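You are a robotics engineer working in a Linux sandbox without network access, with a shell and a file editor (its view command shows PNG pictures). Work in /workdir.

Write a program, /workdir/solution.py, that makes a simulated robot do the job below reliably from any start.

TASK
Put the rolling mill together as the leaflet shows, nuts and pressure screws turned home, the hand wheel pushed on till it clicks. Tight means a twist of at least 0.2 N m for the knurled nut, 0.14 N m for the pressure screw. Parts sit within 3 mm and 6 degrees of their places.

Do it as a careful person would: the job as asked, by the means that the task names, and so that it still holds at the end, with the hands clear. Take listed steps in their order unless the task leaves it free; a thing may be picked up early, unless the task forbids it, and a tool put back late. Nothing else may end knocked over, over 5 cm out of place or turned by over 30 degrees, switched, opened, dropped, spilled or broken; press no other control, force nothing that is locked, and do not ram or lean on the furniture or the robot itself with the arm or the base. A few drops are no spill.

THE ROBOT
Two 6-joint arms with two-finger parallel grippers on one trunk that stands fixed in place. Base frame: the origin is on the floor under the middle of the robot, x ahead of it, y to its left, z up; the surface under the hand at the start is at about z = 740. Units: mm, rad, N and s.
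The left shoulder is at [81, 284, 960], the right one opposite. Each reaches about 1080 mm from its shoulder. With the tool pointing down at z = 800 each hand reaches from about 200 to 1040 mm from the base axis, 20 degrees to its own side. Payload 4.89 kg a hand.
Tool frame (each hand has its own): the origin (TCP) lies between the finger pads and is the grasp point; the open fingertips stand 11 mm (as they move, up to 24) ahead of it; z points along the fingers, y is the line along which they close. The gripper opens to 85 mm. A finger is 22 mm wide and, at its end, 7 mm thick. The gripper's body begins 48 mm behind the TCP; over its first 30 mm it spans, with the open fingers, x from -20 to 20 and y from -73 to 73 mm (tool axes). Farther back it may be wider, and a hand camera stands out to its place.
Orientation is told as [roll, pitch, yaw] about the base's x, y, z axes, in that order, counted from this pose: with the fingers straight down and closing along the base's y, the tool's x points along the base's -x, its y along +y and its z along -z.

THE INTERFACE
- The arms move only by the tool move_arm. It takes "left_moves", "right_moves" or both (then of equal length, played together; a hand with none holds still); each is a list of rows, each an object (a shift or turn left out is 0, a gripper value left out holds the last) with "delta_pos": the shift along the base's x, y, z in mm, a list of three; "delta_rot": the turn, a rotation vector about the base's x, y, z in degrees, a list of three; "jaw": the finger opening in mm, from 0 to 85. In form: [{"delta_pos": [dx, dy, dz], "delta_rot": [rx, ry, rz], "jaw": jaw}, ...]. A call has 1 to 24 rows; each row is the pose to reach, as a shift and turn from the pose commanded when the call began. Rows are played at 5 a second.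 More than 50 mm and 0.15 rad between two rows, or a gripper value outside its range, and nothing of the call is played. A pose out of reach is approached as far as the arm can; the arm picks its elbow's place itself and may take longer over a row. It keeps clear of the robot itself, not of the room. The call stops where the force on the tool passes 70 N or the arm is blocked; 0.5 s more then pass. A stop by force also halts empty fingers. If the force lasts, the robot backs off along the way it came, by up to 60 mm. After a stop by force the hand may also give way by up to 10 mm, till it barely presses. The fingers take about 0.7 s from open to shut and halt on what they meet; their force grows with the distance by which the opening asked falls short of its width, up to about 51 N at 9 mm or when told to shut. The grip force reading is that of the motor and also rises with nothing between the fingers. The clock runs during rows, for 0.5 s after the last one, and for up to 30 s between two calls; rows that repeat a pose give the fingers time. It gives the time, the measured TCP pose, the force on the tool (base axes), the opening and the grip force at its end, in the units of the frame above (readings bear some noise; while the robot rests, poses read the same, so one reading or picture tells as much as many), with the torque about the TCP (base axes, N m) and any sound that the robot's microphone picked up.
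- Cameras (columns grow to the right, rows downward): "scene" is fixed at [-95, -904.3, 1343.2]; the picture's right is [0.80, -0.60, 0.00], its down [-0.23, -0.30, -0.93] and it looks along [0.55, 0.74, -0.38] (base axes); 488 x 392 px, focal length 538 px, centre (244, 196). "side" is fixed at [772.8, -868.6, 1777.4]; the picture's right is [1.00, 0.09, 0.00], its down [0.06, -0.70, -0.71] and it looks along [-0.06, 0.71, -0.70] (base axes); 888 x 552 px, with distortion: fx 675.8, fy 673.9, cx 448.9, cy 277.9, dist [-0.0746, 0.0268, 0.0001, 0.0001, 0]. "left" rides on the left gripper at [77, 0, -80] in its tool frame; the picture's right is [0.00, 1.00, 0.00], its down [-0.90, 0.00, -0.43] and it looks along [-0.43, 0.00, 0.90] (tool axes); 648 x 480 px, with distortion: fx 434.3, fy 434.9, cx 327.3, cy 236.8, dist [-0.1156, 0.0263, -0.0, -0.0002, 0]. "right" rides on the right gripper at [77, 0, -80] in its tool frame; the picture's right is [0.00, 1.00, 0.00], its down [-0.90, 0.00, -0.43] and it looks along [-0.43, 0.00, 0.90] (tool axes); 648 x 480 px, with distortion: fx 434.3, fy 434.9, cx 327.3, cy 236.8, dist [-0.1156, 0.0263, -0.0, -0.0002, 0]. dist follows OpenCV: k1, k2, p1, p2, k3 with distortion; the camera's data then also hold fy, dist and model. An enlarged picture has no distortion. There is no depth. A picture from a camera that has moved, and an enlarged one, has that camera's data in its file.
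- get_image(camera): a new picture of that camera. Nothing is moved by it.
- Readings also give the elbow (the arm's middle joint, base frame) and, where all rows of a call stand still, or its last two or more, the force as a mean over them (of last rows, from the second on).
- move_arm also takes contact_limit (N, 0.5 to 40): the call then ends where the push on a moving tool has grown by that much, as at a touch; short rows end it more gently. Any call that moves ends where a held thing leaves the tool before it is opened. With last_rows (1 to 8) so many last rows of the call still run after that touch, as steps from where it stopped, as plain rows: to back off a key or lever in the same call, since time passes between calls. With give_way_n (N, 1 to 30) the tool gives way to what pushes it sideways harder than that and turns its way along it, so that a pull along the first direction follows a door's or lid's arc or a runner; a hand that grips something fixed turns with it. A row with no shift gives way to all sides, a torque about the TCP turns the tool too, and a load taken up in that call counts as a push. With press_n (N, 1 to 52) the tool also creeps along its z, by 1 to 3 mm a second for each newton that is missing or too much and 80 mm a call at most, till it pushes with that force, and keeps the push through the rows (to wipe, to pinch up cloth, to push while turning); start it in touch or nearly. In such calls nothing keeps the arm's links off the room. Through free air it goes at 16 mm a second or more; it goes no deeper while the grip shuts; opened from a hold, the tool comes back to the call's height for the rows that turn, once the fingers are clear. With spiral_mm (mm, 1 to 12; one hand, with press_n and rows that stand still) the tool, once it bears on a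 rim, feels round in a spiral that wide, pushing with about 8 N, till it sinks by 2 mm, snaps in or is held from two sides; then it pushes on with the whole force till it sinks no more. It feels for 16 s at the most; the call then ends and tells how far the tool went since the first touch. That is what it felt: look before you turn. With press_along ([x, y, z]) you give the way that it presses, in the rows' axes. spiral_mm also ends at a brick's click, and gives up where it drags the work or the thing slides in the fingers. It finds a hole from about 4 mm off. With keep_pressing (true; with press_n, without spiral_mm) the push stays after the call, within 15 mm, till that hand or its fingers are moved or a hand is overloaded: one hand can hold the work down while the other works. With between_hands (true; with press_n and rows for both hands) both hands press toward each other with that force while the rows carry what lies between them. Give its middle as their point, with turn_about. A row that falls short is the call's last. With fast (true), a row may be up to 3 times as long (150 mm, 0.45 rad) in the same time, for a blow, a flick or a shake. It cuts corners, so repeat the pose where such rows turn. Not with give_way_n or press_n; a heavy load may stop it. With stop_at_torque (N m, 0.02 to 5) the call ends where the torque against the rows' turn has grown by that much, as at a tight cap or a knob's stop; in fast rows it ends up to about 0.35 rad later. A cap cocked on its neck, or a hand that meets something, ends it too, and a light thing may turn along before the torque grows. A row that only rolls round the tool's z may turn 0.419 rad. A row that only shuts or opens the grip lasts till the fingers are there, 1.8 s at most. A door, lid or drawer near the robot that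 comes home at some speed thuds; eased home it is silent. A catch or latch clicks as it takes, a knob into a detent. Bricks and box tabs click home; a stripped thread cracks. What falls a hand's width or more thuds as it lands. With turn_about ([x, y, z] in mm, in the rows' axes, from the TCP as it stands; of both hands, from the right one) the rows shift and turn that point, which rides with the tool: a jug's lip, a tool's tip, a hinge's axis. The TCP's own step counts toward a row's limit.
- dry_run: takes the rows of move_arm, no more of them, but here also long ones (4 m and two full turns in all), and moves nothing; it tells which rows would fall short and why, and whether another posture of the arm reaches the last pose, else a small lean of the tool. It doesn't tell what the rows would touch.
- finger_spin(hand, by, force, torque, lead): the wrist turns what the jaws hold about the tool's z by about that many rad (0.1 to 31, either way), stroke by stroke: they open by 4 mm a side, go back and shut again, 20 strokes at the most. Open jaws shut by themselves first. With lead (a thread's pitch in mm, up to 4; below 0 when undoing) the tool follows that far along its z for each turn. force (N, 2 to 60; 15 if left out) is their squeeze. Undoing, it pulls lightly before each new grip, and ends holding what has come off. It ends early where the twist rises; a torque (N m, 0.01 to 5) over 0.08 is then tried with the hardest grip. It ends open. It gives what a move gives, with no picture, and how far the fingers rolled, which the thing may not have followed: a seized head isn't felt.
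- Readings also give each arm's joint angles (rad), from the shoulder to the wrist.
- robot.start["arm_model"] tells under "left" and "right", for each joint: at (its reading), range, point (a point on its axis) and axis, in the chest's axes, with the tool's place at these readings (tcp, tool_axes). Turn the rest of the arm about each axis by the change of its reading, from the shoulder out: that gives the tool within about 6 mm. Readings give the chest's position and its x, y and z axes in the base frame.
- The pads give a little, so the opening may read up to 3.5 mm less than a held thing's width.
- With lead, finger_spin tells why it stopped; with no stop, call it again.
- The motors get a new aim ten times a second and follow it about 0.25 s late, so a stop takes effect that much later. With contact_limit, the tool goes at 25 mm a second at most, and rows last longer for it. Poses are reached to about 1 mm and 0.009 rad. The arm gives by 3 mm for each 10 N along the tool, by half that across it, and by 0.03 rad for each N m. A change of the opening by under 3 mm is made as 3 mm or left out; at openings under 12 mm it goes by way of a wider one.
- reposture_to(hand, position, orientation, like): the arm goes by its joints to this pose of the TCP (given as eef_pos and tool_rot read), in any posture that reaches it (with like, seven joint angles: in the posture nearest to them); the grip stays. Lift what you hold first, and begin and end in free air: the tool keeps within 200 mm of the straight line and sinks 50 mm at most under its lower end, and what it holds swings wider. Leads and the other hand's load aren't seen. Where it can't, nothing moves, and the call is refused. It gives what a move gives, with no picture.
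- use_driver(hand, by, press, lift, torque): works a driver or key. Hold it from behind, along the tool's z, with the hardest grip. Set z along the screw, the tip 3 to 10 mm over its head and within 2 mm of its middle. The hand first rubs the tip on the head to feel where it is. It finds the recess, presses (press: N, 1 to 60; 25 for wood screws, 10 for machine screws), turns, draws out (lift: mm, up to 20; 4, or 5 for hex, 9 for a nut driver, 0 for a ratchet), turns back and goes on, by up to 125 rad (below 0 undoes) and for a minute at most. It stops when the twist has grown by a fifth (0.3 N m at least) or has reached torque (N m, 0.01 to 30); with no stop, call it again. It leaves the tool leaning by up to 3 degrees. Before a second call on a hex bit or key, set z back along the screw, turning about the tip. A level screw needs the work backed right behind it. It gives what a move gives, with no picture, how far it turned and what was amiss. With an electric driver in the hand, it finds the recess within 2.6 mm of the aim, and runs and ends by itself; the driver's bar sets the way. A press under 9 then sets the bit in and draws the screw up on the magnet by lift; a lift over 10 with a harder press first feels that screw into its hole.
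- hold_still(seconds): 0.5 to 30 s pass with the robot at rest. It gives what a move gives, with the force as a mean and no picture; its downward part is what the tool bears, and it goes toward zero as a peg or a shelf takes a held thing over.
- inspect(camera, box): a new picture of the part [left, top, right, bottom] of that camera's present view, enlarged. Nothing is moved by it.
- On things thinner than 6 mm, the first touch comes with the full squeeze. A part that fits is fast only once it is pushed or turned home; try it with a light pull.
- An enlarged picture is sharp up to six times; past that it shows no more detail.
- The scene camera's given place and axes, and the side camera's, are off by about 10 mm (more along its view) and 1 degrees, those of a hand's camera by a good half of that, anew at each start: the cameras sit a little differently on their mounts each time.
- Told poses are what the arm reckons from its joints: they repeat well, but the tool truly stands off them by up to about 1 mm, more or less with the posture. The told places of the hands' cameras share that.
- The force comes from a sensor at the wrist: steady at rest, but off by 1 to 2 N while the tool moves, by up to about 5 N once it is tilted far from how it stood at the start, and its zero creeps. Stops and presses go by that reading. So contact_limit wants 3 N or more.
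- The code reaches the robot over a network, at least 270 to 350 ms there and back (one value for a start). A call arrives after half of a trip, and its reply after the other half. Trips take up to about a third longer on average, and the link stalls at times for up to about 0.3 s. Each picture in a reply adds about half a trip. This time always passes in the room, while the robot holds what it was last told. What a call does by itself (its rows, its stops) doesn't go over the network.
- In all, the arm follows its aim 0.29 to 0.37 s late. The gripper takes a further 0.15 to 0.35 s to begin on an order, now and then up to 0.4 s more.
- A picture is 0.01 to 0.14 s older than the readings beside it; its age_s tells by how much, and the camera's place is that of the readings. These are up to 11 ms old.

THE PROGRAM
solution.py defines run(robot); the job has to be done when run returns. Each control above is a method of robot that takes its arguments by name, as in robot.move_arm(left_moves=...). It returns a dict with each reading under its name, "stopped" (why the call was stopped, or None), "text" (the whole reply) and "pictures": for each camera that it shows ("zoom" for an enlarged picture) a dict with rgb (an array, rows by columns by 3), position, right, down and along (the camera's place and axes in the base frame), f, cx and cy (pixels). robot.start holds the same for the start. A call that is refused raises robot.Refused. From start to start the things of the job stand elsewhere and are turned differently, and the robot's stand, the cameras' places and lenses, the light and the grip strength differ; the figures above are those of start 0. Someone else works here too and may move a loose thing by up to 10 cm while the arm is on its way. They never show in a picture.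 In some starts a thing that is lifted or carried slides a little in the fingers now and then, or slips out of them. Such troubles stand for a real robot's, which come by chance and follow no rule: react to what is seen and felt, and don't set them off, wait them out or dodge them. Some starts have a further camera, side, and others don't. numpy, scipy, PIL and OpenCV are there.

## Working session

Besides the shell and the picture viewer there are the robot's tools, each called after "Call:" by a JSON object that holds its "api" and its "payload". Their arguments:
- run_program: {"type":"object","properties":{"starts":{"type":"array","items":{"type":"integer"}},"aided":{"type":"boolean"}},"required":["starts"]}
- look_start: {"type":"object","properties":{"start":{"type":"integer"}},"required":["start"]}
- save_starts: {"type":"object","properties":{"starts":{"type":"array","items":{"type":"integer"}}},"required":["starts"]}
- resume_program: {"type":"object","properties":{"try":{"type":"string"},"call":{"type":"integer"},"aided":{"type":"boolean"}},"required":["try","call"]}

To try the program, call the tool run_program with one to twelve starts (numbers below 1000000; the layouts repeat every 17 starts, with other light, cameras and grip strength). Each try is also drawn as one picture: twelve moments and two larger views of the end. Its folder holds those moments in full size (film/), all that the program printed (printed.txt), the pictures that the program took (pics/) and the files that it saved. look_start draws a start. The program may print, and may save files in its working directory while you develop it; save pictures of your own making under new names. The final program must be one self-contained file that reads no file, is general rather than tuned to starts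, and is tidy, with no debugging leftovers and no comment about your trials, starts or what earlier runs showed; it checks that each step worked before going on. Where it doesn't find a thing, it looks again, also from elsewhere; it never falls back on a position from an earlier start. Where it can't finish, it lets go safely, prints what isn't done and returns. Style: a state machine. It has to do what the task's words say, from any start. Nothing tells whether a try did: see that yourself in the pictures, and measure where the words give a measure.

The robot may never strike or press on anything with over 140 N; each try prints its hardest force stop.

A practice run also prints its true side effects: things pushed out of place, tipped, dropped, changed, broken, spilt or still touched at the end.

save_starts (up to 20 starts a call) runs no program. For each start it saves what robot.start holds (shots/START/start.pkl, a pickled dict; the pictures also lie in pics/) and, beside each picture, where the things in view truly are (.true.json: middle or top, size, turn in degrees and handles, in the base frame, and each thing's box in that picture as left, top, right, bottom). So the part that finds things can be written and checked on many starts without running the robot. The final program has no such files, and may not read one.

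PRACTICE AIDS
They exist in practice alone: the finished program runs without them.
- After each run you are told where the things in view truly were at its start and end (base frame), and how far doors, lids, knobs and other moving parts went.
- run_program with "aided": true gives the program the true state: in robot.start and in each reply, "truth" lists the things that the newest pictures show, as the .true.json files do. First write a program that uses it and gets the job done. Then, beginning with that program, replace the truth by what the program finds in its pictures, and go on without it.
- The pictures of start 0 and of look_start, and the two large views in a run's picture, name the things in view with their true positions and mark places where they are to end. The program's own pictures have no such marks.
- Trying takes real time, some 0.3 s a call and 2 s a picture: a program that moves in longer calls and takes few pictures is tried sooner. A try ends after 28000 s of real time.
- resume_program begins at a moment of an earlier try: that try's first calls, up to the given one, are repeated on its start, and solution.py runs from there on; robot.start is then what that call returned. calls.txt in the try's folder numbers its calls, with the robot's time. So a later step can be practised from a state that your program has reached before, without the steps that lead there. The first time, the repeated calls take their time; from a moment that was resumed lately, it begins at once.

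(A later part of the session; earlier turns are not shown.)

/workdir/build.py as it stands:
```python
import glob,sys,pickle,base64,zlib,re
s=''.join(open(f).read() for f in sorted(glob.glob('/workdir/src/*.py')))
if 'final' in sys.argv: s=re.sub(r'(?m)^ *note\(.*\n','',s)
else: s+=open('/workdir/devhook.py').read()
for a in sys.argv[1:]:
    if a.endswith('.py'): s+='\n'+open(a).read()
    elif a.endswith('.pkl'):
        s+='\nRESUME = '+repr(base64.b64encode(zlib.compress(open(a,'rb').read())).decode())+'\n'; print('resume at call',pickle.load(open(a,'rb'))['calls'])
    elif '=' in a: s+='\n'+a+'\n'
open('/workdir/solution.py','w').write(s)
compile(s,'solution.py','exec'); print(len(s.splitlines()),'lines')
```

```bash
cd /workdir && cat src/g_plan.py src/h_crew.py
```

```text
# ---------------------------------------------------------------- planning

# The tool's pose and opening for taking a thing, and the angle by which the closing fingers turn it.
Pick = namedtuple("Pick", "cost tool opening skew")
# The tool's pose with the part in its seat, the part's turn and lean there, and how far before that it is let go.
Seating = namedtuple("Seating", "cost tool turn drop")
# A part's place on the table, and the pose from which it is let go to get there.
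Goal = namedtuple("Goal", "cost rest release")
# `goal` is None for the seat in the mill.
Plan = namedtuple("Plan", "hand thing grip pick goal")

STAND_OFF = 60.0
# How much the fingers open to leave a part on the table.
LET_GO = 12


def effort(tool, angles):
    """How unhandy a posture is: a tilted tool, a stretched arm, a wrist near the end of its turn."""
    return (angle_between(tool[:3, 2], -Z) / 12 + 6 * max(0.0, 0.6 - angles[2]) + 0.2 * abs(angles[5])
            + 2 * max(0.0, abs(angles[5]) - 2.5))


@functools.cache
def clears_own_part(kind, grip):
    return hand_shape(round(grip.width + 6)).gap(grip.tool, kind.shape, np.eye(4)) > 1.5


@functools.cache
def takings(kind, grip):
    """The resting faces from which a grip can take a part, on a bare table."""
    if not clears_own_part(kind, grip):
        return set()
    corners = hand_shape(round(grip.width)).corners
    return {index for index, rest in enumerate(kind.rests) for tool in (rest @ twin @ grip.tool for twin in kind.twins)
            if tool[2, 2] < -0.45 and apply(tool, corners)[:, 2].min() > 2}


def tipped_poses(kind, lying, axis):
    """A lying part as it is tipped about an axis, for as long as it would fall back: (angle, pose) pairs."""
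    corners, weight = kind.shape.corners, kind.shape.core.mean(0)
    yield 0, lying
    for angle in range(5, 60, 5):
        tipped = twist(np.r_[0, 0, 0, angle * axis]) @ lying
        pivot = corners[np.argmin(apply(tipped, corners)[:, 2])]
        if np.cross(axis, apply(tipped, weight) - apply(tipped, pivot))[2] < 2:
            return
        yield angle, shifted(tipped, apply(lying, pivot) * (1, 1, 0) - apply(tipped, pivot))


@functools.cache
def leavings(kind, grip):
    """The goal for each resting face on which a grip can leave a part, on a bare table.

    Where the hand would meet the table first, the part is let fall or tip over a little.
    """
    corners = np.vstack([hand_shape(round(grip.width + more)).corners for more in (0, LET_GO)])
    goals = {}
    for (index, rest), twin in itertools.product(enumerate(kind.rests), kind.twins):
        forward = (rest @ twin @ grip.tool)[:3, 2]
        for angle, tipped in tipped_poses(kind, rest @ twin, unit(np.cross(Z, forward))) if forward[2] < 0.3 else ():
            tool = tipped @ grip.tool
            fall = max(0.0, 4.5 - apply(tool, corners)[:, 2].min())
            cost = angle / 5 + fall / 2 + angle_between(tool[:3, 2], -Z) / 12
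            if tool[2, 2] < -0.55 and fall < 8 and (index not in goals or cost < goals[index].cost):
                goals[index] = Goal(cost, rest @ twin, raised(tipped, fall))
    return goals


class Planner:
    """Chooses the arm and the grip for a step, with a stop on the table where no single grip will do.

    whim: how much chance weighs in the choice, so that a step that went wrong is tried in another way.
    """

    def __init__(self, bench, step, whim=0.0):
        self.bench, self.step, self.whim = bench, step, whim
        self.way = bench.frame.place[:3, :3] @ step.way
        self.seatings, self.dead_ends = {}, set()

    def handiest(self, hand, options, appraise):
        """The cheapest of (tool, detail) options, as (cost, tool, detail, result), or None.

        appraise(tool, detail) gives a further cost and a result, or None where the option won't do.
        """
        reachable = [(effort(tool, angles) + self.whim * self.bench.random.random(), tool, detail)
                     for tool, detail in options if tool[2, 2] < -0.3 and (angles := hand.joints(tool)) is not None]
        best = None
        for cost, tool, detail in sorted(reachable, key=lambda option: option[0]):
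            if best is not None and cost >= best[0] - 0.2:
                break
            found = appraise(tool, detail)
            if found is not None and (best is None or cost + found[0] < best[0]):
                best = cost + found[0], tool, detail, found[1]
        return best

    def room(self, hand, tools, opening, margin, but=()):
        """The least gap round the gripper over some poses; None if that is too small or the arm can't take them."""
        least = FAR
        for tool in tools:
            angles = hand.joints(tool)
            if angles is None or self.bench.arm_room(hand, angles) < 3 * margin:
                return None
            least = min(least, self.bench.room_round(hand_shape(round(opening)), tool, but),
                        self.bench.room_from_other_arm(hand, angles, parked=True) - 20)
            if least < margin:
                return None
        return least

    def pick(self, hand, thing, grip, skew=0, margin=3.0, twins=None):
        """The best way to take a thing with a grip, or None."""
        shape, slant = thing.kind.shape, np.radians(abs(skew))
        opening = min(85, round(grip.width / np.cos(slant) + 36 * np.tan(slant) + 8 + 2 * margin))
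        turned = thing.turned(skew)

        def appraise(tool, _):
            if self.bench.height(hand_shape(round(grip.width)), tool) < 0.65 * margin:
                return None
            if skew and hand_shape(opening).gap(tool, shape, thing.place) < 2:
                return None
            ways = [tool, tool @ pose(z=-STAND_OFF), tool @ pose(z=-20), raised(tool, 40)]
            room = self.room(hand, ways, opening, margin, [thing])
            return None if room is None else (0.3 * max(0.0, 8 - room), None)

        if not clears_own_part(thing.kind, grip) or skew and self.bench.room_round(shape, turned, [thing]) < 2:
            return None
        twins = twins or grip.twins or thing.kind.twins
        best = self.handiest(hand, [(turned @ twin @ grip.tool, None) for twin in twins], appraise)
        return best and Pick(best[0], best[1], opening, skew)

    def push(self, thing):
        """The hand and the pick with which the fingertips can best push a thing into its seat, or None."""
        options = [(hand, pick) for hand in self.bench.hands for push in thing.kind.pushes
                   if (pick := self.pick(hand, thing, push, margin=1.0))]
        return min(options, key=lambda option: option[1].cost, default=None)

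    def seating(self, hand, held, width, margin=1.8):
        """The best way to bring a part, held at a place in the tool's frame, to its seat, or None."""
        step, seat = self.step, self.bench.frame.place @ self.step.seat

        def appraise(tool, _):
            backs = np.linspace(step.slack, step.entry + 10, int(step.entry / 20) + 2)
            ways = [shifted(tool, -back * self.way) for back in backs] + [step.leaving(tool)]
            room = self.room(hand, ways, width + 8, margin)
            if room is None:
                return None
            drop = step.slack
            while drop > 0 and self.room(hand, [shifted(tool, (1 - drop) * self.way)], width + 8, margin):
                drop -= 1
            return 0.3 * max(0.0, 8 - room) + 0.1 * drop, drop

        side = inverse(seat)[:3, :3] @ unit(np.cross(Z, hand.base - seat[:3, 3]))
        for lean in (0, 1, 2, 3, 4) if step.thread else (0,):
            tipped = pose(z=step.rim) @ twist(np.r_[0, 0, 0, lean * side]) @ pose(z=-step.rim)
            options = [(seat @ tipped @ twin @ inverse(held), tipped @ twin) for twin in step.kind.twins]
            best = self.handiest(hand, options, appraise)
            if best:
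                return Seating(best[0] + 3 * lean, *best[1:])
        return None

    def seating_for(self, hand, grip):
        """The seating for a grip. A threaded part may be set in with any grip, and gripped anew to be turned."""
        if (hand, grip) not in self.seatings:
            fit = (grip.firm or self.step.thread) and clears_own_part(self.step.kind, grip)
            self.seatings[hand, grip] = self.seating(hand, inverse(grip.tool), grip.width) if fit else None
        return self.seatings[hand, grip]

    def direct(self, things, **leeway):
        """The cheapest plan that takes one of the things straight to its seat, or None."""
        best, least = None, np.inf
        for grip, hand, thing in itertools.product(self.step.kind.grips, self.bench.hands, things):
            if grip.cost >= least - 0.5:
                break
            seating = self.seating_for(hand, grip)
            pick = seating and grip.cost + seating.cost < least - 0.3 and self.pick(hand, thing, grip, **leeway)
            if pick and grip.cost + seating.cost + pick.cost < least:
                best, least = Plan(hand, thing, grip, pick, None), grip.cost + seating.cost + pick.cost
        return best

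    def stages(self):
        """The stops on the table that lead to a grip which fits the part: (grip, goal) pairs, last stop first."""
        kind, stages = self.step.kind, []
        faces, known = set(), set()
        for grip in kind.grips:
            if takings(kind, grip) - faces and any(self.seating_for(hand, grip) for hand in self.bench.hands):
                faces |= takings(kind, grip)
        while faces:
            known |= faces
            stage = [(grip, goal) for grip in kind.grips
                     for index, goal in leavings(kind, grip).items() if index in faces]
            stages.append(sorted(stage, key=lambda pair: pair[0].cost + pair[1].cost))
            faces = {index for grip, _ in stage for index in takings(kind, grip)} - known
        return stages

    def free_spots(self, hand, thing):
        """Bare spots on the table, the best for a hand to work at first."""
        radius = thing.kind.shape.radius + 22
        clearing = Shape([cylinder(radius, 1, 60, count=10)], spacing=10)
        spots = apply(self.bench.frame.place, [(x, y, 0) for x in np.linspace(radius - 235, 160, 9)
                                               for y in range(-480, 421, 30)])
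        shared = np.array([560, hand.sign * 90, self.bench.level])
        for spot in sorted(spots, key=lambda spot: np.linalg.norm(spot - shared)):
            place = pose(*spot)
            if (self.bench.room_round(clearing, place) > 0
                    and FRAME.shape.gap(self.bench.frame.place, clearing, place) > 15):
                yield spot

    def set_down(self, hand, thing, grip, goal, stage=None):
        """A goal moved to where a hand can leave a thing so, and whence it can go on to the stage after; or None."""
        others = [other for other in self.bench.things if other is not thing]

        def appraise(_, spot):
            there = Thing(thing.kind, spot @ goal.rest)
            with self.bench.supposing(others):
                if not self.pick(hand, Thing(thing.kind, spot @ goal.release), grip, twins=[pose()]):
                    return None
            with self.bench.supposing([*others, there]):
                fine = stage is None or (self.advance([there], stage - 1) if stage else self.direct([there]))
            return (0, None) if fine else None

        for point in itertools.islice(self.free_spots(hand, thing), 0, 30, 3):
            spots = [pose(*point, yaw=yaw) for yaw in range(0, 360, 15)]
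            best = self.handiest(hand, [(spot @ goal.release @ grip.tool, spot) for spot in spots], appraise)
            if best:
                return Goal(best[0], best[2] @ goal.rest, best[2] @ goal.release)
        return None

    def advance(self, things, stage, **leeway):
        """A plan that takes one of the things to a stop of the given stage, or None."""
        for (grip, goal), hand, thing in itertools.product(self.stages[stage], self.bench.hands, things):
            if (hand, grip, stage) not in self.dead_ends and (pick := self.pick(hand, thing, grip, **leeway)):
                if placed := self.set_down(hand, thing, grip, goal, stage):
                    return Plan(hand, thing, grip, pick, placed)
                self.dead_ends.add((hand, grip, stage))
        return None

    def relay(self, things, **leeway):
        """A plan that brings one of the things nearer to a pose from which it can be fitted, or None."""
        return next(filter(None, (self.advance(things, stage, **leeway) for stage in range(len(self.stages)))), None)

    def put_aside(self, hand, thing, grip):
        """Any free place on the table for a thing that a hand holds, or None. What comes in a holder stays there."""
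        if thing.kind.stand is not None:
            return None
        goals = sorted(leavings(thing.kind, grip).values(), key=lambda goal: goal.cost)
        return next(filter(None, (self.set_down(hand, thing, grip, goal) for goal in goals)), None)

    def make_room(self, things):
        """A plan that takes a loose neighbour away from one of the things, or None."""
        for thing, other in itertools.product(things, self.bench.things):
            gap = thing.kind.shape.gap(thing.place, other.kind.shape, other.place)
            if other.loose and other not in things and gap < FAR:
                for grip, hand in itertools.product(other.kind.grips, self.bench.hands):
                    pick = self.pick(hand, other, grip)
                    goal = self.put_aside(hand, other, grip) if pick else None
                    if goal is not None:
                        return Plan(hand, other, grip, pick, goal)
        return None

    def plans(self, things):
        """Plans, or None in their place, from the roomiest to the tightest."""
        yield self.direct(things)
        yield self.relay(things)
        for skew in (15, -15, 28, -28, 40, -40):
            yield self.relay(things, skew=skew)
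        yield self.make_room(things)
        yield self.direct(things, margin=1.0)
        yield self.relay(things, margin=1.0)

    def plan(self, things):
        return next(filter(None, self.plans(things)), None)

    def turning(self):
        """The hand, the grip and the seating with which a threaded part can best be turned, or None."""
        options = [(hand, grip, seating) for hand in self.bench.hands for grip in self.step.kind.grips
                   if grip.firm and (seating := self.seating_for(hand, grip))]
        return min(options, key=lambda option: option[2].cost, default=None)


# ---------------------------------------------------------------- moving about and looking

# Spots, in the frame's coordinates, round which the cameras see all of the bench.
SURVEY = [(-120, 420, 0), (130, 420, 0), (130, 200, 0), (-130, 200, 0),
          (-130, -40, 0), (130, -40, 0), (130, -350, 0), (-120, -350, 0)]
# A part that is seen so near to its seat, in mm, is home.
HOME = 2.2


class Hold:
    """A part in the fingers, as the hand's camera sees it. `place` is in the tool's frame."""

    SLIDE = (3, 0.5, 3, 1, 5, 2)

    def __init__(self, hand, bench, shape, places):
        """Begin with a part that is gripped but still rests, near one of some places."""
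        self.hand, self.bench, self.shape, self.width = hand, bench, shape, hand.opening
        picture = hand.look()
        place, support = max((settle(picture, shape, place, blockers=bench.solids()) for place in places),
                             key=lambda pair: pair[1])
        self.place, self.misfit = inverse(picture.tool) @ places[0], np.eye(4)
        if support > 0.35:
            self.place = inverse(picture.tool) @ place
            self.misfit = inverse(self.place) @ self.fit(picture, self.place)[0]
        note("held", support, difference(places[0], place), difference(self.place, self.place @ self.misfit))

    @property
    def lasts(self):
        return abs(self.hand.opening - self.width) < 4

    def in_view(self, picture):
        """Whether the things round it leave enough of the part to be seen."""
        seen = inverse(picture.mount) @ self.place
        shown, whole = (len(picture.outline(self.shape, seen, blockers)[0]) for blockers in (self.bench.solids(), ()))
        return shown > 0.4 * whole

    def fit(self, picture, place):
        found, support = settle(picture, self.shape, picture.tool @ place, self.SLIDE, (3, 2, 1.2, 0.7, 0.5),
                                self.bench.solids(), picture.tool)
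        return inverse(picture.tool) @ found, support

    def follow(self, picture):
        """Note how the part has slid. Returns how much, in mm or degrees."""
        if not self.in_view(picture):
            return 0.0
        expected = self.place @ self.misfit
        seen, support = self.fit(picture, expected)
        shifts = grid(picture.tool[:3, 0], picture.tool[:3, 2], 14, 1)
        pad = fingertip(self.width) - 8
        swung = [picture.tool @ pose(z=pad, pitch=angle) @ pose(z=-pad) @ expected for angle in range(-24, 25, 6)]
        rough = sorted((best_shift(picture, self.shape, place, shifts, blockers=()) for place in swung),
                       key=lambda pair: -pair[0])
        for _, place in rough[:3]:
            other, other_support = self.fit(picture, inverse(picture.tool) @ place)
            if other_support > support + 0.06:
                seen, support = other, other_support
        change = difference(expected, seen)
        slide = max(np.linalg.norm(change[:3]), 0.6 * np.linalg.norm(change[3:]))
        note("hold", support, change)
        if support < 0.35 or slide < 0.7:
            return 0.0
        self.place = seen @ inverse(self.misfit)
        return slide


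class Crew:
    """Both arms as they move over the bench and keep its map up to date."""

    def __init__(self, hands, bench):
        self.hands, self.bench = hands, bench

    def drive(self, hand, target, jaw=None, load=None):
        """Take a clear way to a pose. Returns whether there was one."""
        cramped = jaw is not None and jaw > hand.opening + 3 and self.bench.room(hand, hand.angles, jaw) < 8
        path = self.bench.route(hand, target, hand.opening if cramped else max(jaw or 0, hand.opening), load)
        if path is None:
            return False
        stop = hand.follow(path, jaw=None if cramped else jaw)
        if stop:
            raise Trouble(f"the {hand.side} arm was stopped on its way: {stop}")
        if cramped:
            hand.set_jaw(jaw)
        return True

    def park(self, hand):
        if np.linalg.norm(difference(hand.tool, hand.parking)) > 10 and not self.drive(hand, hand.parking):
            raise Trouble(f"the {hand.side} arm has no clear way back")

    def travel(self, hand, target, jaw=None, load=None):
        self.park(self.bench.other(hand))
        if not self.drive(hand, target, jaw, load):
            raise Trouble(f"the {hand.side} arm has no clear way")

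    def view(self, hand, point, distance, elevation, bearing_angle, jaw=85, but=()):
        """A picture of a point from about the wished direction, or None."""
        self.park(self.bench.other(hand))
        for tool in itertools.islice(self.bench.viewpoints(hand, point, distance, elevation, bearing_angle, but), 8):
            if self.drive(hand, tool, jaw):
                return hand.look()
        return None

    def nearer_first(self, point):
        return sorted(self.hands, key=lambda hand: np.linalg.norm(point - hand.base - hand.sign * 60 * Y))

    def glance(self, point, distance, elevation=64, bearing_angle=0, but=()):
        """A picture of a point from either hand, or None."""
        for hand in self.nearer_first(point):
            if picture := self.view(hand, point, distance, elevation, bearing_angle, but=but):
                return picture
        return None

    def examine(self, kind, place, hand):
        """Pictures of a thing, first from where most of it shows, with a given hand if that can be done."""
        centre, shape, solids = apply(place, kind.shape.centre), kind.shape, self.bench.solids()

        def shown(direction):
            eye = apply(pose(*centre, yaw=direction[1]) @ pose(pitch=90 + direction[0]), -250 * Z)
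            points = apply(place, shape.points[shape.visible(apply(inverse(place), eye))])
            hidden = [other.hides(apply(inverse(at), points), apply(inverse(at), eye)) for other, at in solids]
            return 1 - np.any(hidden, 0).mean() - abs(direction[1]) / 900

        directions = sorted(itertools.product((56, 44), range(-100, 101, 25)), key=shown, reverse=True)
        while directions:
            best = directions[0]
            directions = [direction for direction in directions if abs(direction[1] - best[1]) > 40]
            picture = (self.view(hand, centre, 230, *best, but=self.bench.things)
                       or self.glance(centre, 260, *best, self.bench.things))
            if picture:
                yield picture

    def place_leaflet(self):
        """The leaflet stands loose behind the frame, where the hands have to keep clear of it."""
        frame, level = self.bench.frame, self.bench.level
        places = [frame.place @ pose(x=190, yaw=yaw) for yaw in np.arange(-21, 22, 1.5)]
        for elevation, bearing_angle in ((56, 0), (44, -30), (44, 30)):
            picture = self.glance(apply(frame.place, (200, 0, 60)), 540, elevation, bearing_angle, self.bench.things)
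            seen = picture and find_large(Sighting(picture, level, [frame]), LEAFLET, places, grid(X, Y, 240, 4))
            if seen and seen.score > 0.4:
                note("leaflet", (inverse(frame.place) @ seen.place)[:3, 3], heading(seen.place), seen.score)
                self.bench.leaflet.place = pose(*seen.place[:2, 3], level, yaw=heading(seen.place))
                return

    def frame_in(self, picture, part):
        """The frame's place as one picture shows it, which is free of the arm's own small errors there."""
        frame = self.bench.frame
        blockers = [*self.bench.solids([frame]), part]
        place, support = settle(picture, FRAME.shape, frame.place, FRAME_PLAY, (2.5, 1.5, 1, 0.7), blockers)
        return place if support > 0.3 else frame.place

    def find_in_seat(self, step, hand):
        """How far short of its seat a part that is not on the map stands, or None where it is not seen there."""
        kind, best = step.kind, (0.0, None)
        spread = np.r_[0.4 + 3 * np.abs(step.way), 1, 1, 8 if step.thread else 1]
        for picture in itertools.islice(self.examine(kind, self.bench.frame.place @ step.seat, hand), 3):
            frame = self.frame_in(picture, (kind.shape, self.bench.frame.place @ step.seat))
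            sighting, seat, way = self.sighting(picture), frame @ step.seat, frame[:3, :3] @ step.way
            for back in np.arange(0, step.rim + 1, 4):
                for yaw in (0, 12, 24) if kind is SCREW else (0,):
                    seen = sighting.judge(kind, shifted(seat, -back * way) @ pose(yaw=yaw), spread)
                    best = max(best, (seen.score, difference(seen.place, seat)[:3] @ way), key=lambda pair: pair[0])
                if best[0] > 0.65 and abs(best[1]) < HOME:
                    break
            note("seat", *best)
            if best[0] > 0.45 and abs(best[1]) < HOME:
                break
        return best[1] if best[0] > 0.36 else None

    def sighting(self, picture):
        top = picture.silhouette(GREEN_TOP, self.bench.frame.place)
        return Sighting(picture, self.bench.level, self.bench.things, ~top)

    def refresh(self, picture, kinds, upright=True):
        """Drop what a picture shows to be gone and add what is new. Returns the spots that stay unexplained."""
        sighting = self.sighting(picture)
        for thing in [thing for thing in self.bench.things if thing.loose]:
            shown, match = sighting.colour_match(thing.kind, thing.place, thing)
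            if shown < 0.6:
                continue
            seen = sighting.reconsider(thing, sighting.judge(thing.kind, thing.place, but=thing), kinds, upright)
            if seen.score > seen.kind.sure and (seen.score > thing.score - 0.1 or thing.kind.hollow):
                thing.kind, thing.place, thing.score = seen.kind, seen.place, seen.score
                sighting.account_for(thing)
            elif seen.score < 0.3 and match < 0.55:
                self.bench.things.remove(thing)
                del sighting.masks[thing]
        found, spots = sighting.discover(kinds, upright)
        self.bench.things += found
        return spots
```

```bash
cd /workdir && cat src/z_job.py; cat devhook.py
```

```text
# ---------------------------------------------------------------- the job

TABLE_HEIGHT = 740.0
# The push, in newtons, that ends a careful move.
TOUCH = 5.0
# How often a state may come round for one part.
PATIENCE = 15


class Job:
    """The state machine: each state is a method that returns the next state, or None at the end.

    locate_frame > calibrate_cameras > survey, then for each step of the leaflet
    choose > approach > grasp > carry > align > insert > (screw_home) > release > verify, and at last review > finish.
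    A part that can't be fitted as it lies goes from grasp to put_down and back to choose.
    verify calls for push_home or regrip where a part is not home yet.
    Any Trouble leads to recover, and from there to withdraw or put_back with a part that is still held,
    or to search and rummage for one that is lost. A state that comes round too often leads to give_up.
    """

    def __init__(self, robot):
        self.robot = robot
        self.hands = [Hand(robot, side) for side in ("left", "right")]
        self.hand = self.hands[1]
        self.steps = leaflet()
        self.done = {}
        self.visits = Counter()
        self.bench = self.crew = self.step = self.planner = self.plan = self.hold = self.seating = None
        # The step's part is in the mill or right before it; that part on the map; its thread has come tight.
        self.at_mill, self.fitting, self.tight = False, None, False
        # Where something was last lost, what else looked odd, and how often the bench was searched for it.
        self.leads, self.odd, self.rounds = [], [], 0
        # Where the step's parts did not show from close by.
        self.doubted = []

    def run(self, state):
        while state:
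            state = self.advance(state)

    def advance(self, state):
        self.visits[state] += 1
        if self.visits[state] > PATIENCE:
            return self.give_up
        try:
            return state()
        except (Trouble, self.robot.Refused) as trouble:
            print(f"Setback: {trouble}")
            return self.recover

    @property
    def name(self):
        return self.step.kind.name

    @property
    def way(self):
        return self.bench.frame.place[:3, :3] @ self.step.way

    @property
    def fastened(self):
        if self.step.clicks:
            return any(hand.clicked for hand in self.hands)
        return self.tight or not self.step.thread

    def at_hand(self):
        """The loose parts that would do for the step."""
        return [thing for thing in self.bench.things if thing.loose and thing.kind is self.step.kind]

    def lacking(self):
        """The kinds of which fewer are known than the job has."""
        known = [thing.kind for thing in self.bench.things]
        wanted = [*HOLDERS, *(step.kind for step in self.steps)]
        return [kind for kind in [*HOLDERS, *PARTS] if known.count(kind) < wanted.count(kind)]

    def loose_kinds(self):
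        """What may turn up on the table."""
        lacking = self.lacking()
        packed = [kind for holder in HOLDERS if holder in lacking for kind, _ in holder.contents]
        to_do = [step.kind for step in self.steps if step not in self.done]
        return [kind for kind in [*HOLDERS, *PARTS]
                if kind not in packed and (kind in lacking or kind in to_do and kind.stand is None)]

    def forget(self, thing):
        if thing in self.bench.things:
            self.bench.things.remove(thing)

    # -- getting to know the bench

    def spot_frame(self):
        """Roughly where the frame stands, as the hands see it while they turn on the spot."""
        homes = [hand.aim for hand in self.hands]
        for yaw in (60, -60, 0):
            spot = blue_patch([hand.look() for hand in self.hands], TABLE_HEIGHT)
            if spot is not None:
                return spot
            for hand, home in zip(self.hands, homes):
                hand.glide(moved(home, (0, 0, 0, 0, 0, yaw)))
        raise Trouble("the frame is not in sight")

    def locate_frame(self):
        spot = self.spot_frame()
        self.bench = Bench(pose(*spot), self.hands)
        self.crew = Crew(self.hands, self.bench)
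        for bearing_angle in (30, 0, 60):
            picture = self.crew.view(self.hands[1], spot + 60 * Z, 450, 64, bearing_angle, but=[self.bench.frame])
            seen = picture and blue_patch([picture], TABLE_HEIGHT)
            if seen is not None:
                spot = seen
                places = [shifted(turned, spot) for turned in lying_poses(FRAME, pose())]
                frame = find_large(Sighting(picture, TABLE_HEIGHT), FRAME, places, grid(X, Y, 54, 3))
                note("frame", frame.place[:3, 3], heading(frame.place), frame.score)
                self.bench.frame.place = pose(*frame.place[:2, 3], TABLE_HEIGHT, yaw=heading(frame.place))
                if frame.score > 0.3:
                    return self.calibrate_cameras
        raise Trouble("the frame can't be made out")

    def calibrate_cameras(self):
        frame, swing = self.bench.frame, 9 * self.visits[self.recover]
        middle = frame.centre - 25 * Z
        for hand in self.hands[::-1]:
            views = []
            for jaw, elevation, bearing_angle in ((85, 50, 0), (55, 62, 65), (28, 78, 0), (45, 62, -65)):
                picture = self.crew.view(hand, middle, 330, elevation, bearing_angle + swing, jaw, [frame])
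                if picture:
                    views.append((picture, hand.opening))
            if len(views) < 3:
                raise Trouble(f"the {hand.side} camera has too few views of the frame")
            mount, place, support = calibrate(hand, views, frame.place)
            note("calibrated", hand.side, place[:3, 3], heading(place), support)
            if support < 0.45:
                raise Trouble(f"the {hand.side} camera's views of the frame don't agree")
            hand.mount, frame.place = mount, place
        return self.survey

    def look_over(self, spot, elevation=64, bearing_angle=0, upright=True):
        picture = self.crew.glance(np.r_[spot[:2], self.bench.level + 10], 340, elevation, bearing_angle)
        return self.crew.refresh(picture, self.loose_kinds(), upright) if picture else []

    def survey(self):
        self.crew.place_leaflet()
        odd = [spot for point in apply(self.bench.frame.place, SURVEY) for spot in self.look_over(point)]
        note("lacking", [kind.name for kind in self.lacking()], np.round(odd).tolist())
        for spot, bearing_angle in itertools.product(odd[:6], (35, -35)):
            if self.lacking():
                self.look_over(spot, 70, bearing_angle)
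        return self.next_step

    # -- one part after the other

    def next_step(self):
        self.step = next((step for step in self.steps if step not in self.done), None)
        self.plan, self.at_mill, self.fitting, self.tight, self.doubted = None, False, None, False, []
        self.visits = Counter({self.review: self.visits[self.review]})
        if self.step is None:
            return self.review
        self.planner = Planner(self.bench, self.step)
        return self.choose

    def choose(self):
        things = [self.fitting] if self.fitting else self.at_hand()
        if not things:
            return self.search if self.visits[self.rummage] < 5 else self.give_up
        self.planner = Planner(self.bench, self.step, 2.0 * max(0, self.visits[self.recover] - 1))
        self.plan = self.planner.plan(things)
        if self.plan is None:
            raise Trouble(f"no way is found to take the {self.name}")
        self.hand = self.plan.hand
        return self.approach

    def approach(self):
        """Stand off from the part and see where it lies now. What a search has confirmed need not show from here."""
        hand, thing, _, pick, _ = self.plan
        self.crew.travel(hand, pick.tool @ pose(z=-STAND_OFF), pick.opening)
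        sighting = self.crew.sighting(hand.look())
        seen = sighting.locate(thing.kind, thing.place, thing)
        if (other := sighting.reconsider(thing, seen, self.loose_kinds())) is not seen:
            thing.kind, thing.place, thing.score = other.kind, other.place, other.score
            return self.choose
        tool = seen.place @ inverse(thing.place) @ pick.tool
        note("seen", seen.score, difference(pick.tool, tool))
        if seen.score < 0.35:
            if any(np.linalg.norm(thing.centre - spot) < 8 for spot in self.doubted):
                return self.grasp
            self.doubted.append(thing.centre)
            raise Trouble(f"the {thing.kind.name} is not seen where it was")
        thing.place = seen.place
        self.plan = self.plan._replace(pick=pick._replace(tool=tool))
        return self.grasp if np.linalg.norm(difference(pick.tool, tool)) < 7 else self.choose

    def grasp(self):
        hand, thing, grip, pick, goal = self.plan
        if hand.glide(pick.tool, 10, contact_limit=TOUCH):
            raise Trouble(f"the fingers met something over the {thing.kind.name}")
        hand.set_jaw(0)
        if not grip.width - 4.5 < hand.opening < max(grip.width + 4, pick.opening - 10):
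            raise Trouble(f"the fingers missed the {thing.kind.name}")
        thing.place = pick.tool @ inverse(grip.tool)
        yaws = np.linspace(0, -pick.skew, abs(pick.skew) // 7 + 1)
        self.forget(thing)
        self.hold = Hold(hand, self.bench, thing.kind.shape, [thing.turned(yaw) for yaw in yaws])
        thing.place = hand.tool @ self.hold.place
        self.at_mill, self.fitting = False, None
        if hand.glide(raised(hand.aim, 40), 15):
            raise Trouble(f"the {thing.kind.name} did not come up")
        return self.carry if goal is None else self.put_down

    def put_down(self):
        hand, thing, grip, _, goal = self.plan
        self.crew.travel(hand, raised(goal.release @ inverse(self.hold.place), 40), load=self.hold)
        self.hold.follow(hand.look())
        tool = goal.release @ inverse(self.hold.place)
        hand.glide(raised(tool, 25), 10, contact_limit=TOUCH)
        hand.glide(raised(tool, -3), 5, contact_limit=TOUCH)
        if not self.hold.lasts or hand.tool[2, 3] > tool[2, 3] + 6:
            raise Trouble(f"the {thing.kind.name} did not reach the table")
        hand.set_jaw(max(grip.width, self.hold.width) + LET_GO)
        self.hold, thing.place = None, goal.rest
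        self.bench.things.append(thing)
        hand.glide(hand.aim @ pose(z=-STAND_OFF))
        return self.choose

    def carry(self):
        self.seating = self.planner.seating(self.hand, self.hold.place, self.plan.grip.width, 0.7)
        if self.seating is None:
            raise Trouble(f"the {self.name} can't be fitted as it is held")
        self.crew.travel(self.hand, shifted(self.seating.tool, -(self.step.entry + 10) * self.way), load=self.hold)
        self.at_mill = True
        return self.align

    def line_up(self, back, tolerance):
        """Bring the part on the line to its seat, as the camera sees both. Returns False if that needs a new plan."""
        for _ in range(3):
            picture = self.hand.look()
            if not self.hold.in_view(picture):
                break
            if self.hold.follow(picture) > 2.5:
                return False
            part = picture.tool @ self.hold.place
            frame = self.crew.frame_in(picture, (self.hold.shape, part))
            seat = pose(*apply(frame, self.step.seat[:3, 3]), yaw=heading(frame)) @ self.seating.turn
            self.seating = self.seating._replace(tool=seat @ inverse(self.hold.place))
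            error = difference(part, shifted(seat, -back * self.way))
            note("error", error)
            if self.hand.joints(shifted(self.seating.tool, -(self.step.entry + 7) * self.way)) is None:
                return False
            if np.linalg.norm(np.cross(error[:3], self.way)) < tolerance and np.linalg.norm(error[3:]) < 1:
                break
            self.draw_near(back)
        return True

    def draw_near(self, back):
        if self.hand.glide(shifted(self.seating.tool, -back * self.way), 10, contact_limit=TOUCH):
            raise Trouble(f"the {self.name} was stopped before its seat")

    def align(self):
        if not self.line_up(self.step.entry + 10, 1.5):
            return self.withdraw
        self.draw_near(self.step.rim + 5)
        return self.insert if self.line_up(self.step.rim + 5, 0.6) else self.withdraw

    def short_of_seat(self):
        return difference(self.hand.tool, self.seating.tool)[:3] @ self.way

    def slide_in(self):
        """Move the part along its way till it meets something. Returns whether it has found its guide."""
        self.hand.glide(shifted(self.seating.tool, (-self.seating.drop or 2) * self.way), 5, contact_limit=TOUCH + 2)
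        note("short", self.short_of_seat())
        if not self.hold.lasts:
            raise Trouble(f"the {self.name} left the fingers")
        return self.short_of_seat() < self.step.guided

    def insert(self):
        for hand in self.hands:
            hand.clicked = False
        if not self.slide_in():
            self.hand.press(self.way, [12], spiral_mm=4)
            self.seating = self.seating._replace(tool=shifted(self.hand.aim, self.short_of_seat() * self.way))
            if not self.slide_in():
                raise Trouble(f"the {self.name} does not go in")
        part = self.hold.place
        centred = angle_between(part[:3, 2], -Z) < 3 and np.linalg.norm(part[:2, 3]) < 1.5
        return self.screw_home if self.step.thread and centred else self.release

    def screw_home(self):
        self.hold = None
        self.tight = any(self.hand.spin(31, self.step.thread) for _ in range(5))
        note("short", self.short_of_seat())
        if self.tight and self.short_of_seat() > 3:
            self.tight = False
            self.hand.spin(-7, self.step.thread)
        return self.release

    def release(self):
        self.hand.set_jaw(self.plan.grip.width + 8)
        self.hold = None
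        if self.hand.glide(self.step.leaving(self.hand.aim)):
            raise Trouble(f"the hand was stopped as it left the {self.name}")
        return self.verify

    def verify(self):
        """See how the part sits, and choose what is still to be done to it."""
        self.forget(self.fitting)
        short = self.crew.find_in_seat(self.step, self.hand)
        if short is None:
            self.at_mill, self.fitting, self.tight = False, None, False
            raise Trouble(f"the {self.name} is not in its seat")
        home = short < HOME and self.fastened
        place = shifted(self.bench.frame.place @ self.step.seat, -(0 if home else short) * self.way)
        self.fitting = Thing(self.step.kind, place, loose=False)
        self.bench.things.append(self.fitting)
        if home:
            self.done[self.step] = self.fitting
            return self.next_step
        if self.step.thread:
            return self.regrip
        return self.push_home if self.visits[self.push_home] < 3 and self.planner.push(self.fitting) else self.choose

    def regrip(self):
        """Take a threaded part that stands on its thread from straight above."""
        turning = self.planner.turning()
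        if turning is None:
            raise Trouble(f"no hand can turn the {self.name}")
        self.hand, grip, self.seating = turning
        self.plan = Plan(self.hand, self.fitting, grip, None, None)
        short = difference(self.fitting.place, self.bench.frame.place @ self.step.seat)[:3] @ self.way
        self.crew.travel(self.hand, raised(self.seating.tool, self.step.entry + 10), grip.width + 8)
        frame = self.crew.frame_in(self.hand.look(), (self.step.kind.shape, self.fitting.place))
        error = apply(frame, self.step.seat[:3, 3]) - apply(self.bench.frame.place, self.step.seat[:3, 3])
        self.seating = self.seating._replace(tool=shifted(self.seating.tool, error))
        self.draw_near(short)
        return self.screw_home

    def push_home(self):
        """Push the part into its seat with the fingertips."""
        self.hand, push = self.planner.push(self.fitting)
        self.crew.travel(self.hand, push.tool @ pose(z=-30), 13)
        if self.hand.glide(push.tool, 10, contact_limit=TOUCH):
            raise Trouble(f"the fingers met something before the {self.name}")
        self.hand.glide(shifted(push.tool, 12 * self.way), 4, contact_limit=TOUCH)
        self.hand.press(self.way, (20, 35, 44, 52) if self.step.clicks else (15,))
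        self.hand.glide(push.tool, 10)
        self.hand.glide(push.tool @ pose(z=-30))
        return self.verify

    # -- when something goes wrong

    def recover(self):
        if self.hold and self.hold.lasts:
            return self.withdraw if self.at_mill else self.put_back
        self.let_go()
        if self.step is None:
            return self.finish if self.done else self.locate_frame
        if self.at_mill:
            return self.verify
        if self.plan:
            self.forget(self.plan.thing)
        return self.search

    def let_go(self):
        """Open fingers that pinch something, and lift any hand that is close to things."""
        self.hold = None
        for hand in self.hands:
            if hand.opening > 3 and hand.squeeze > 15:
                hand.set_jaw(hand.opening + 10)
            if self.bench and self.bench.room(hand, hand.angles, max(hand.opening, 0)) < 25:
                hand.glide(raised(hand.aim, 60), 10, contact_limit=2 * TOUCH)

    def withdraw(self):
        """Back the part out, to set it in anew or, where that keeps failing, to take it anew."""
        if self.hand.glide(shifted(self.hand.aim, min(0, self.short_of_seat() - self.step.entry - 10) * self.way), 10):
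            raise Trouble(f"the {self.name} did not come out")
        self.at_mill = False
        return self.carry if self.visits[self.withdraw] % 3 else self.put_back

    def put_back(self):
        hand, thing, grip, *_ = self.plan
        goal = self.planner.put_aside(hand, thing, grip) if self.visits[self.put_back] % 2 else None
        self.plan = self.plan._replace(goal=goal or Goal(0, thing.place, thing.place))
        return self.put_down

    def search(self):
        """Look for what is lost: where it was, under the hand and all over the bench, each time from another side."""
        if self.plan:
            points = self.hand.tool[:3, 3], self.plan.thing.centre
            self.leads = [np.r_[point[:2], self.bench.level] for point in points]
            self.plan, self.rounds = None, 0
        elevation, bearing_angle = ((64, 0), (54, 60), (54, -60))[self.rounds % 3]
        self.rounds, self.odd = self.rounds + 1, []
        for spot in [*self.leads[::-1], *apply(self.bench.frame.place, SURVEY)]:
            self.odd += self.look_over(spot, elevation, bearing_angle, upright=False)
            note("lacking", [kind.name for kind in self.lacking()], np.round(self.odd).tolist())
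            if not self.lacking():
                break
        return self.rummage if self.step.kind in self.lacking() else self.choose

    def rummage(self):
        """Look for a part that does not lie flat on the table: in its seat, under the hand and at the odd spots."""
        kind, seen = self.step.kind, []
        seat = apply(self.bench.frame.place, self.step.seat[:3, 3] * (1, 1, 0))
        near = any(np.linalg.norm(lead - seat) < 100 for lead in self.leads)
        if near and self.crew.find_in_seat(self.step, self.hand) is not None:
            self.at_mill = True
            return self.verify
        self.crew.place_leaflet()
        self.odd.sort(key=lambda spot: min((np.linalg.norm(spot - lead) for lead in self.leads), default=0))
        for spot in [*self.leads, *self.odd]:
            if len(seen) < 6 and all(np.linalg.norm(spot - other) > 50 for other in seen):
                seen.append(spot)
                pictures = list(itertools.islice(self.crew.examine(kind, pose(*spot) @ kind.rests[0], self.hand), 3))
                thing = len(pictures) > 1 and find_leaning([self.crew.sighting(one) for one in pictures], kind, spot)
                note("rummage", spot, thing and (thing.score, thing.centre, thing.place[2, :3]))
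                if thing:
                    self.bench.things.append(thing)
                    break
        return self.choose

    # -- the end

    def review(self):
        """Look once more at the last parts, which nothing holds down."""
        for step in self.steps[-4:-1]:
            self.forget(self.done[step])
            short = self.crew.find_in_seat(step, self.hand)
            if short is None or short > HOME:
                del self.done[step]
                self.next_step()
                self.at_mill = True
                return self.verify
            self.bench.things.append(self.done[step])
        return self.finish

    def give_up(self):
        """Set down what is held, as safely as that can still be done."""
        self.visits.clear()
        if self.hold and self.hold.lasts:
            with contextlib.suppress(Trouble, self.robot.Refused):
                if self.at_mill:
                    self.withdraw()
                self.put_back()
                self.put_down()
        with contextlib.suppress(self.robot.Refused):
            if self.hold and self.hold.lasts:
                height = self.bench.height(self.hold.shape, self.hand.tool @ self.hold.place)
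                self.hand.glide(raised(self.hand.aim, -height - 3), 5, contact_limit=TOUCH)
            self.let_go()
        return self.finish

    def finish(self):
        for hand in self.hands if self.crew else ():
            with contextlib.suppress(Trouble, self.robot.Refused):
                self.crew.park(hand)
        left = [step.kind.name for step in self.steps if step not in self.done]
        print("Not done: " + ", ".join(left) if left else "The rolling mill is put together.")
        return None


def run(robot):
    job = Job(robot)
    job.run(job.locate_frame)


# ---- development only
import pickle as _pk, time as _time, builtins as _b, base64 as _b64, zlib as _zl, traceback as _tb
np.set_printoptions(precision=2, suppress=True, linewidth=200)
_count = itertools.count()
_calls = [0]; _clock = [0.0]
RESUME = None; STOP_AT = 99; EXTRA = None; STEPS = None; HOOK = None
def note(*a, **k):
    with open('log.txt', 'a') as f: _b.print(*[round(float(x), 2) if isinstance(x, (float, np.floating)) else x for x in a], file=f)
def print(*a):
    note('!!', *a); _b.print(*[str(x)[:110] for x in a])
_picture = Hand.picture
def _saving(self, data):
    n = next(_count)
    d = dict(data, rgb=cv2.imencode('.png', np.asarray(data['rgb']))[1], side=self.side, told=TOLD_MOUNT, mount=self.mount, opening=self.opening,
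             state=_dump(_job[0]) if _job and _job[0].bench else None)
    _pk.dump(d, open(f'p{n:03d}.pkl', 'wb'))
    note(f'  [p{n:03d} {self.side}]')
    return _picture(self, data)
Hand.picture = _saving
_job = []
class _Robot:
    def __init__(self, robot): self._r = robot; self.start = robot.start; self.Refused = robot.Refused
    def __getattr__(self, name):
        def call(**k):
            _calls[0] += 1
            try: r = getattr(self._r, name)(**k)
            except self.Refused as e: note(f'  #{_calls[0]} {name} REFUSED {e}'); raise
            if name not in ('get_image', 'inspect', 'dry_run'):
                side = k.get('hand') or ('left' if 'left_moves' in k else 'right'); rows = k.get(side + '_moves', ())
                o = ' '.join(f'{a[:7]}={np.round(b, 2)}' for a, b in k.items() if 'moves' not in a and a != 'hand')
                jaw = [round(x['jaw']) for x in rows if 'jaw' in x]; _clock[0] = r.get('clock', 0)
                snd = [l for l in r['text'].splitlines() if any(w in l.lower() for w in ('sound', 'heard', 'click', 'thud', 'crack', 'leant', 'hardest'))]
                note(f"  #{_calls[0]} t={_clock[0]:.0f} {name[:4]} {side[0]}{len(rows)} {jaw or ''}{o} -> {np.array(r[side+'_eef_pos'])} F{np.array(r[side+'_ft_force'])} w{r[side+'_grip_width']} g{r[side+'_gripper_force']}",
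                      ('STOP ' + r['stopped'][:90]) if r['stopped'] else '', *snd)
                if name != 'move_arm' or 'spiral_mm' in k: note('     TEXT', ' | '.join(l for l in r['text'].splitlines() if not l.startswith(('left', 'right', 'chest', 'clock'))), 'torque', r[side + '_wrist_torque'])
            return r
        return call
_KINDS = {k.name: k for k in [FRAME, LEAFLET, *HOLDERS, *PARTS]}
def _dump(job):
    th = job.bench.things; L = _LEAF[0]
    return dict(things=[(t.kind.name, t.place, t.loose, t.score) for t in th], done=[(L.index(s), th.index(t)) for s, t in job.done.items() if t in th], calls=_calls[0],
                held=job.hold and job.plan and (job.plan.thing.kind.name, job.hold.place), step=job.step and L.index(job.step),
                mounts=[((h.bias, h.looks), h.mount, h.aim) for h in job.hands], start=_START[0])
_START = [None]; _LEAF = [None]
_advance = Job.advance
def _logged(self, state):
    if state.__name__ == 'next_step':
        _pk.dump(_dump(self), open(f'state{len(self.done):02d}_{_calls[0]}.pkl', 'wb'))
        if len(self.done) >= STOP_AT: return None
    else: note(f'== {state.__name__} step {len(self.done)} {self.name if self.step else ""} cpu {_time.process_time():.0f}')
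    if HOOK: HOOK(self, state)
    new = _advance(self, state)
    if new and new.__name__ == 'approach':
        p = self.plan; note('plan', p.hand.side, p.thing.kind.name, p.thing.centre, 'tilt', angle_between(p.pick.tool[:3, 2], -Z), 'skew', p.pick.skew, 'w', p.grip.width, 'goal', p.goal and p.goal.rest[:3, 3])
    return new
Job.advance = _logged
_real_run = run
_init = Job.__init__
def _init2(self, robot):
    _init(self, robot); _job.append(self); _LEAF[0] = self.steps
    if STEPS: self.steps = [self.steps[i] for i in STEPS] + [s for i, s in enumerate(self.steps) if i not in STEPS]
Job.__init__ = _init2
def run(robot):
    try: _dev_run(_Robot(robot))
    except Exception: note(_tb.format_exc()); raise
def _dev_run(robot):
    if RESUME is None:
        s = robot.start; _START[0] = {'arm_model': s['arm_model'], 'chest position': s['chest position']}
        return _real_run(robot)
    d = _pk.loads(_zl.decompress(_b64.b64decode(RESUME))); _START[0] = d['start']; _calls[0] = d['calls']
    now = robot._r.hold_still(seconds=0.5); _calls[0] += 1
    robot.start = {**now, **d['start']}
    job = Job(robot)
    for h, (told, mount, aim) in zip(job.hands, d['mounts']): (h.bias, h.looks), h.mount, h.aim = told, mount, aim; h.read(now)
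    things = [Thing(_KINDS[n], p, l, s) for n, p, l, s in d['things']]
    job.bench = Bench(things[0].place, job.hands); job.bench.frame, job.bench.leaflet = things[:2]; job.bench.things = things
    job.crew = Crew(job.hands, job.bench); job.done = {_LEAF[0][s]: things[i] for s, i in d['done']}
    if EXTRA: return EXTRA(job)
    job.run(job.next_step)
```

```bash
cd /workdir && export OMP_NUM_THREADS=1 OPENBLAS_NUM_THREADS=1 && cp -r src src_v6 && python3 build.py final && python3 lint.py; awk 'length>120' solution.py | wc -l; python3 build.py && cat t11.py | head -40; (timeout 500 python3 t11.py 0 1 2 3 > o1.txt 2>&1 & timeout 500 python3 t11.py 4 5 6 7 > o2.txt 2>&1; wait); tail -n 12 o1.txt o2.txt | cut -c1-200
```

```text
2381 lines
unused def __post_init__
triple blanks []
note False
0
2475 lines
# kinematic dry run of the whole state machine: t11.py layout[:seed] ...
import dev,time,sys
from dev import *
from t7 import world
from types import SimpleNamespace as NS
G=Job.advance.__globals__
class Fake:
    Refused=KeyError
    def __init__(s,start): s.start=start; s.rows=0
    def reply(s,h,T,w):
        a=h.joints(T)
        if a is None: raise Trouble('UNREACHABLE')
        return {'stopped':None,'text':'heard: snap rose to the torque',h.side+'_eef_pos':T[:3,3],h.side+'_tool_rot':Rotation.from_matrix((T@pose(pitch=-180))[:3,:3]).as_euler('xyz'),h.side+'_joint angles':np.insert(a,2,0),h.side+'_grip_width':w,h.side+'_gripper_force':0}
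    def move_arm(s,**k):
        h=s.job.hands['left_moves' not in k]; rows=k[h.side+'_moves']; w=rows[0].get('jaw',h.opening); s.rows+=len(rows); last=h.aim
        for r in rows:
            T=moved(h.aim,np.r_[r['delta_pos'],r['delta_rot']]); d=difference(last,T); last=T
            assert np.linalg.norm(d[:3])<50 and np.linalg.norm(d[3:])<8.59,d
        if w==0: w=s.job.plan.grip.width
        return s.reply(h,T,w)
    def finger_spin(s,hand,**k):
        h=s.job.hand; return s.reply(h,s.job.seating.tool,h.opening)
class FHold:
    lasts=True
    def __init__(s,hand,bench,shape,places): s.shape,s.place,s.width=shape,inverse(hand.tool)@places[0]@twist(rng.normal(size=6)*.3),hand.opening
    def follow(s,p): return 0
    def in_view(s,p): return True
G['Hold']=FHold; G['note']=lambda *a:None
Hand.look=lambda h:NS(tool=h.tool)
Crew.sighting=lambda s,p:NS(locate=lambda k,pl,but=None:Thing(k,pl),reconsider=lambda t,s,k:s)
Crew.frame_in=lambda s,p,x:s.bench.frame.place
Crew.refresh=lambda s,p,k,u=True:[]
Crew.place_leaflet=lambda s:None
def find(s,step,hand):
    p=next(s.examine(step.kind,s.bench.frame.place@step.seat,hand),None)
    if p is None: out.append('NOVIEW')
    return 9 if step.thread and not job.tight else 0
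Crew.find_in_seat=find
_ex=Bench.explore
def ex(s,*a):
==> o1.txt <==
0 X9:0s [20 The rolling mill is put together.] 1684 rows 26 s
1 [20 The rolling mill is put together.] 1697 rows 40 s
2 X13:0s [20 The rolling mill is put together.] 1896 rows 41 s
3 X9:0s X19:0s [20 The rolling mill is put together.] 1473 rows 28 s

==> o2.txt <==
4 X3:0s X9:0s [20 The rolling mill is put together.] 1872 rows 29 s
5 X0:0s X19:0s [20 The rolling mill is put together.] 1351 rows 22 s
6 X19:0s [20 The rolling mill is put together.] 1530 rows 29 s
7 X8:0s [20 The rolling mill is put together.] 1884 rows 42 s
```

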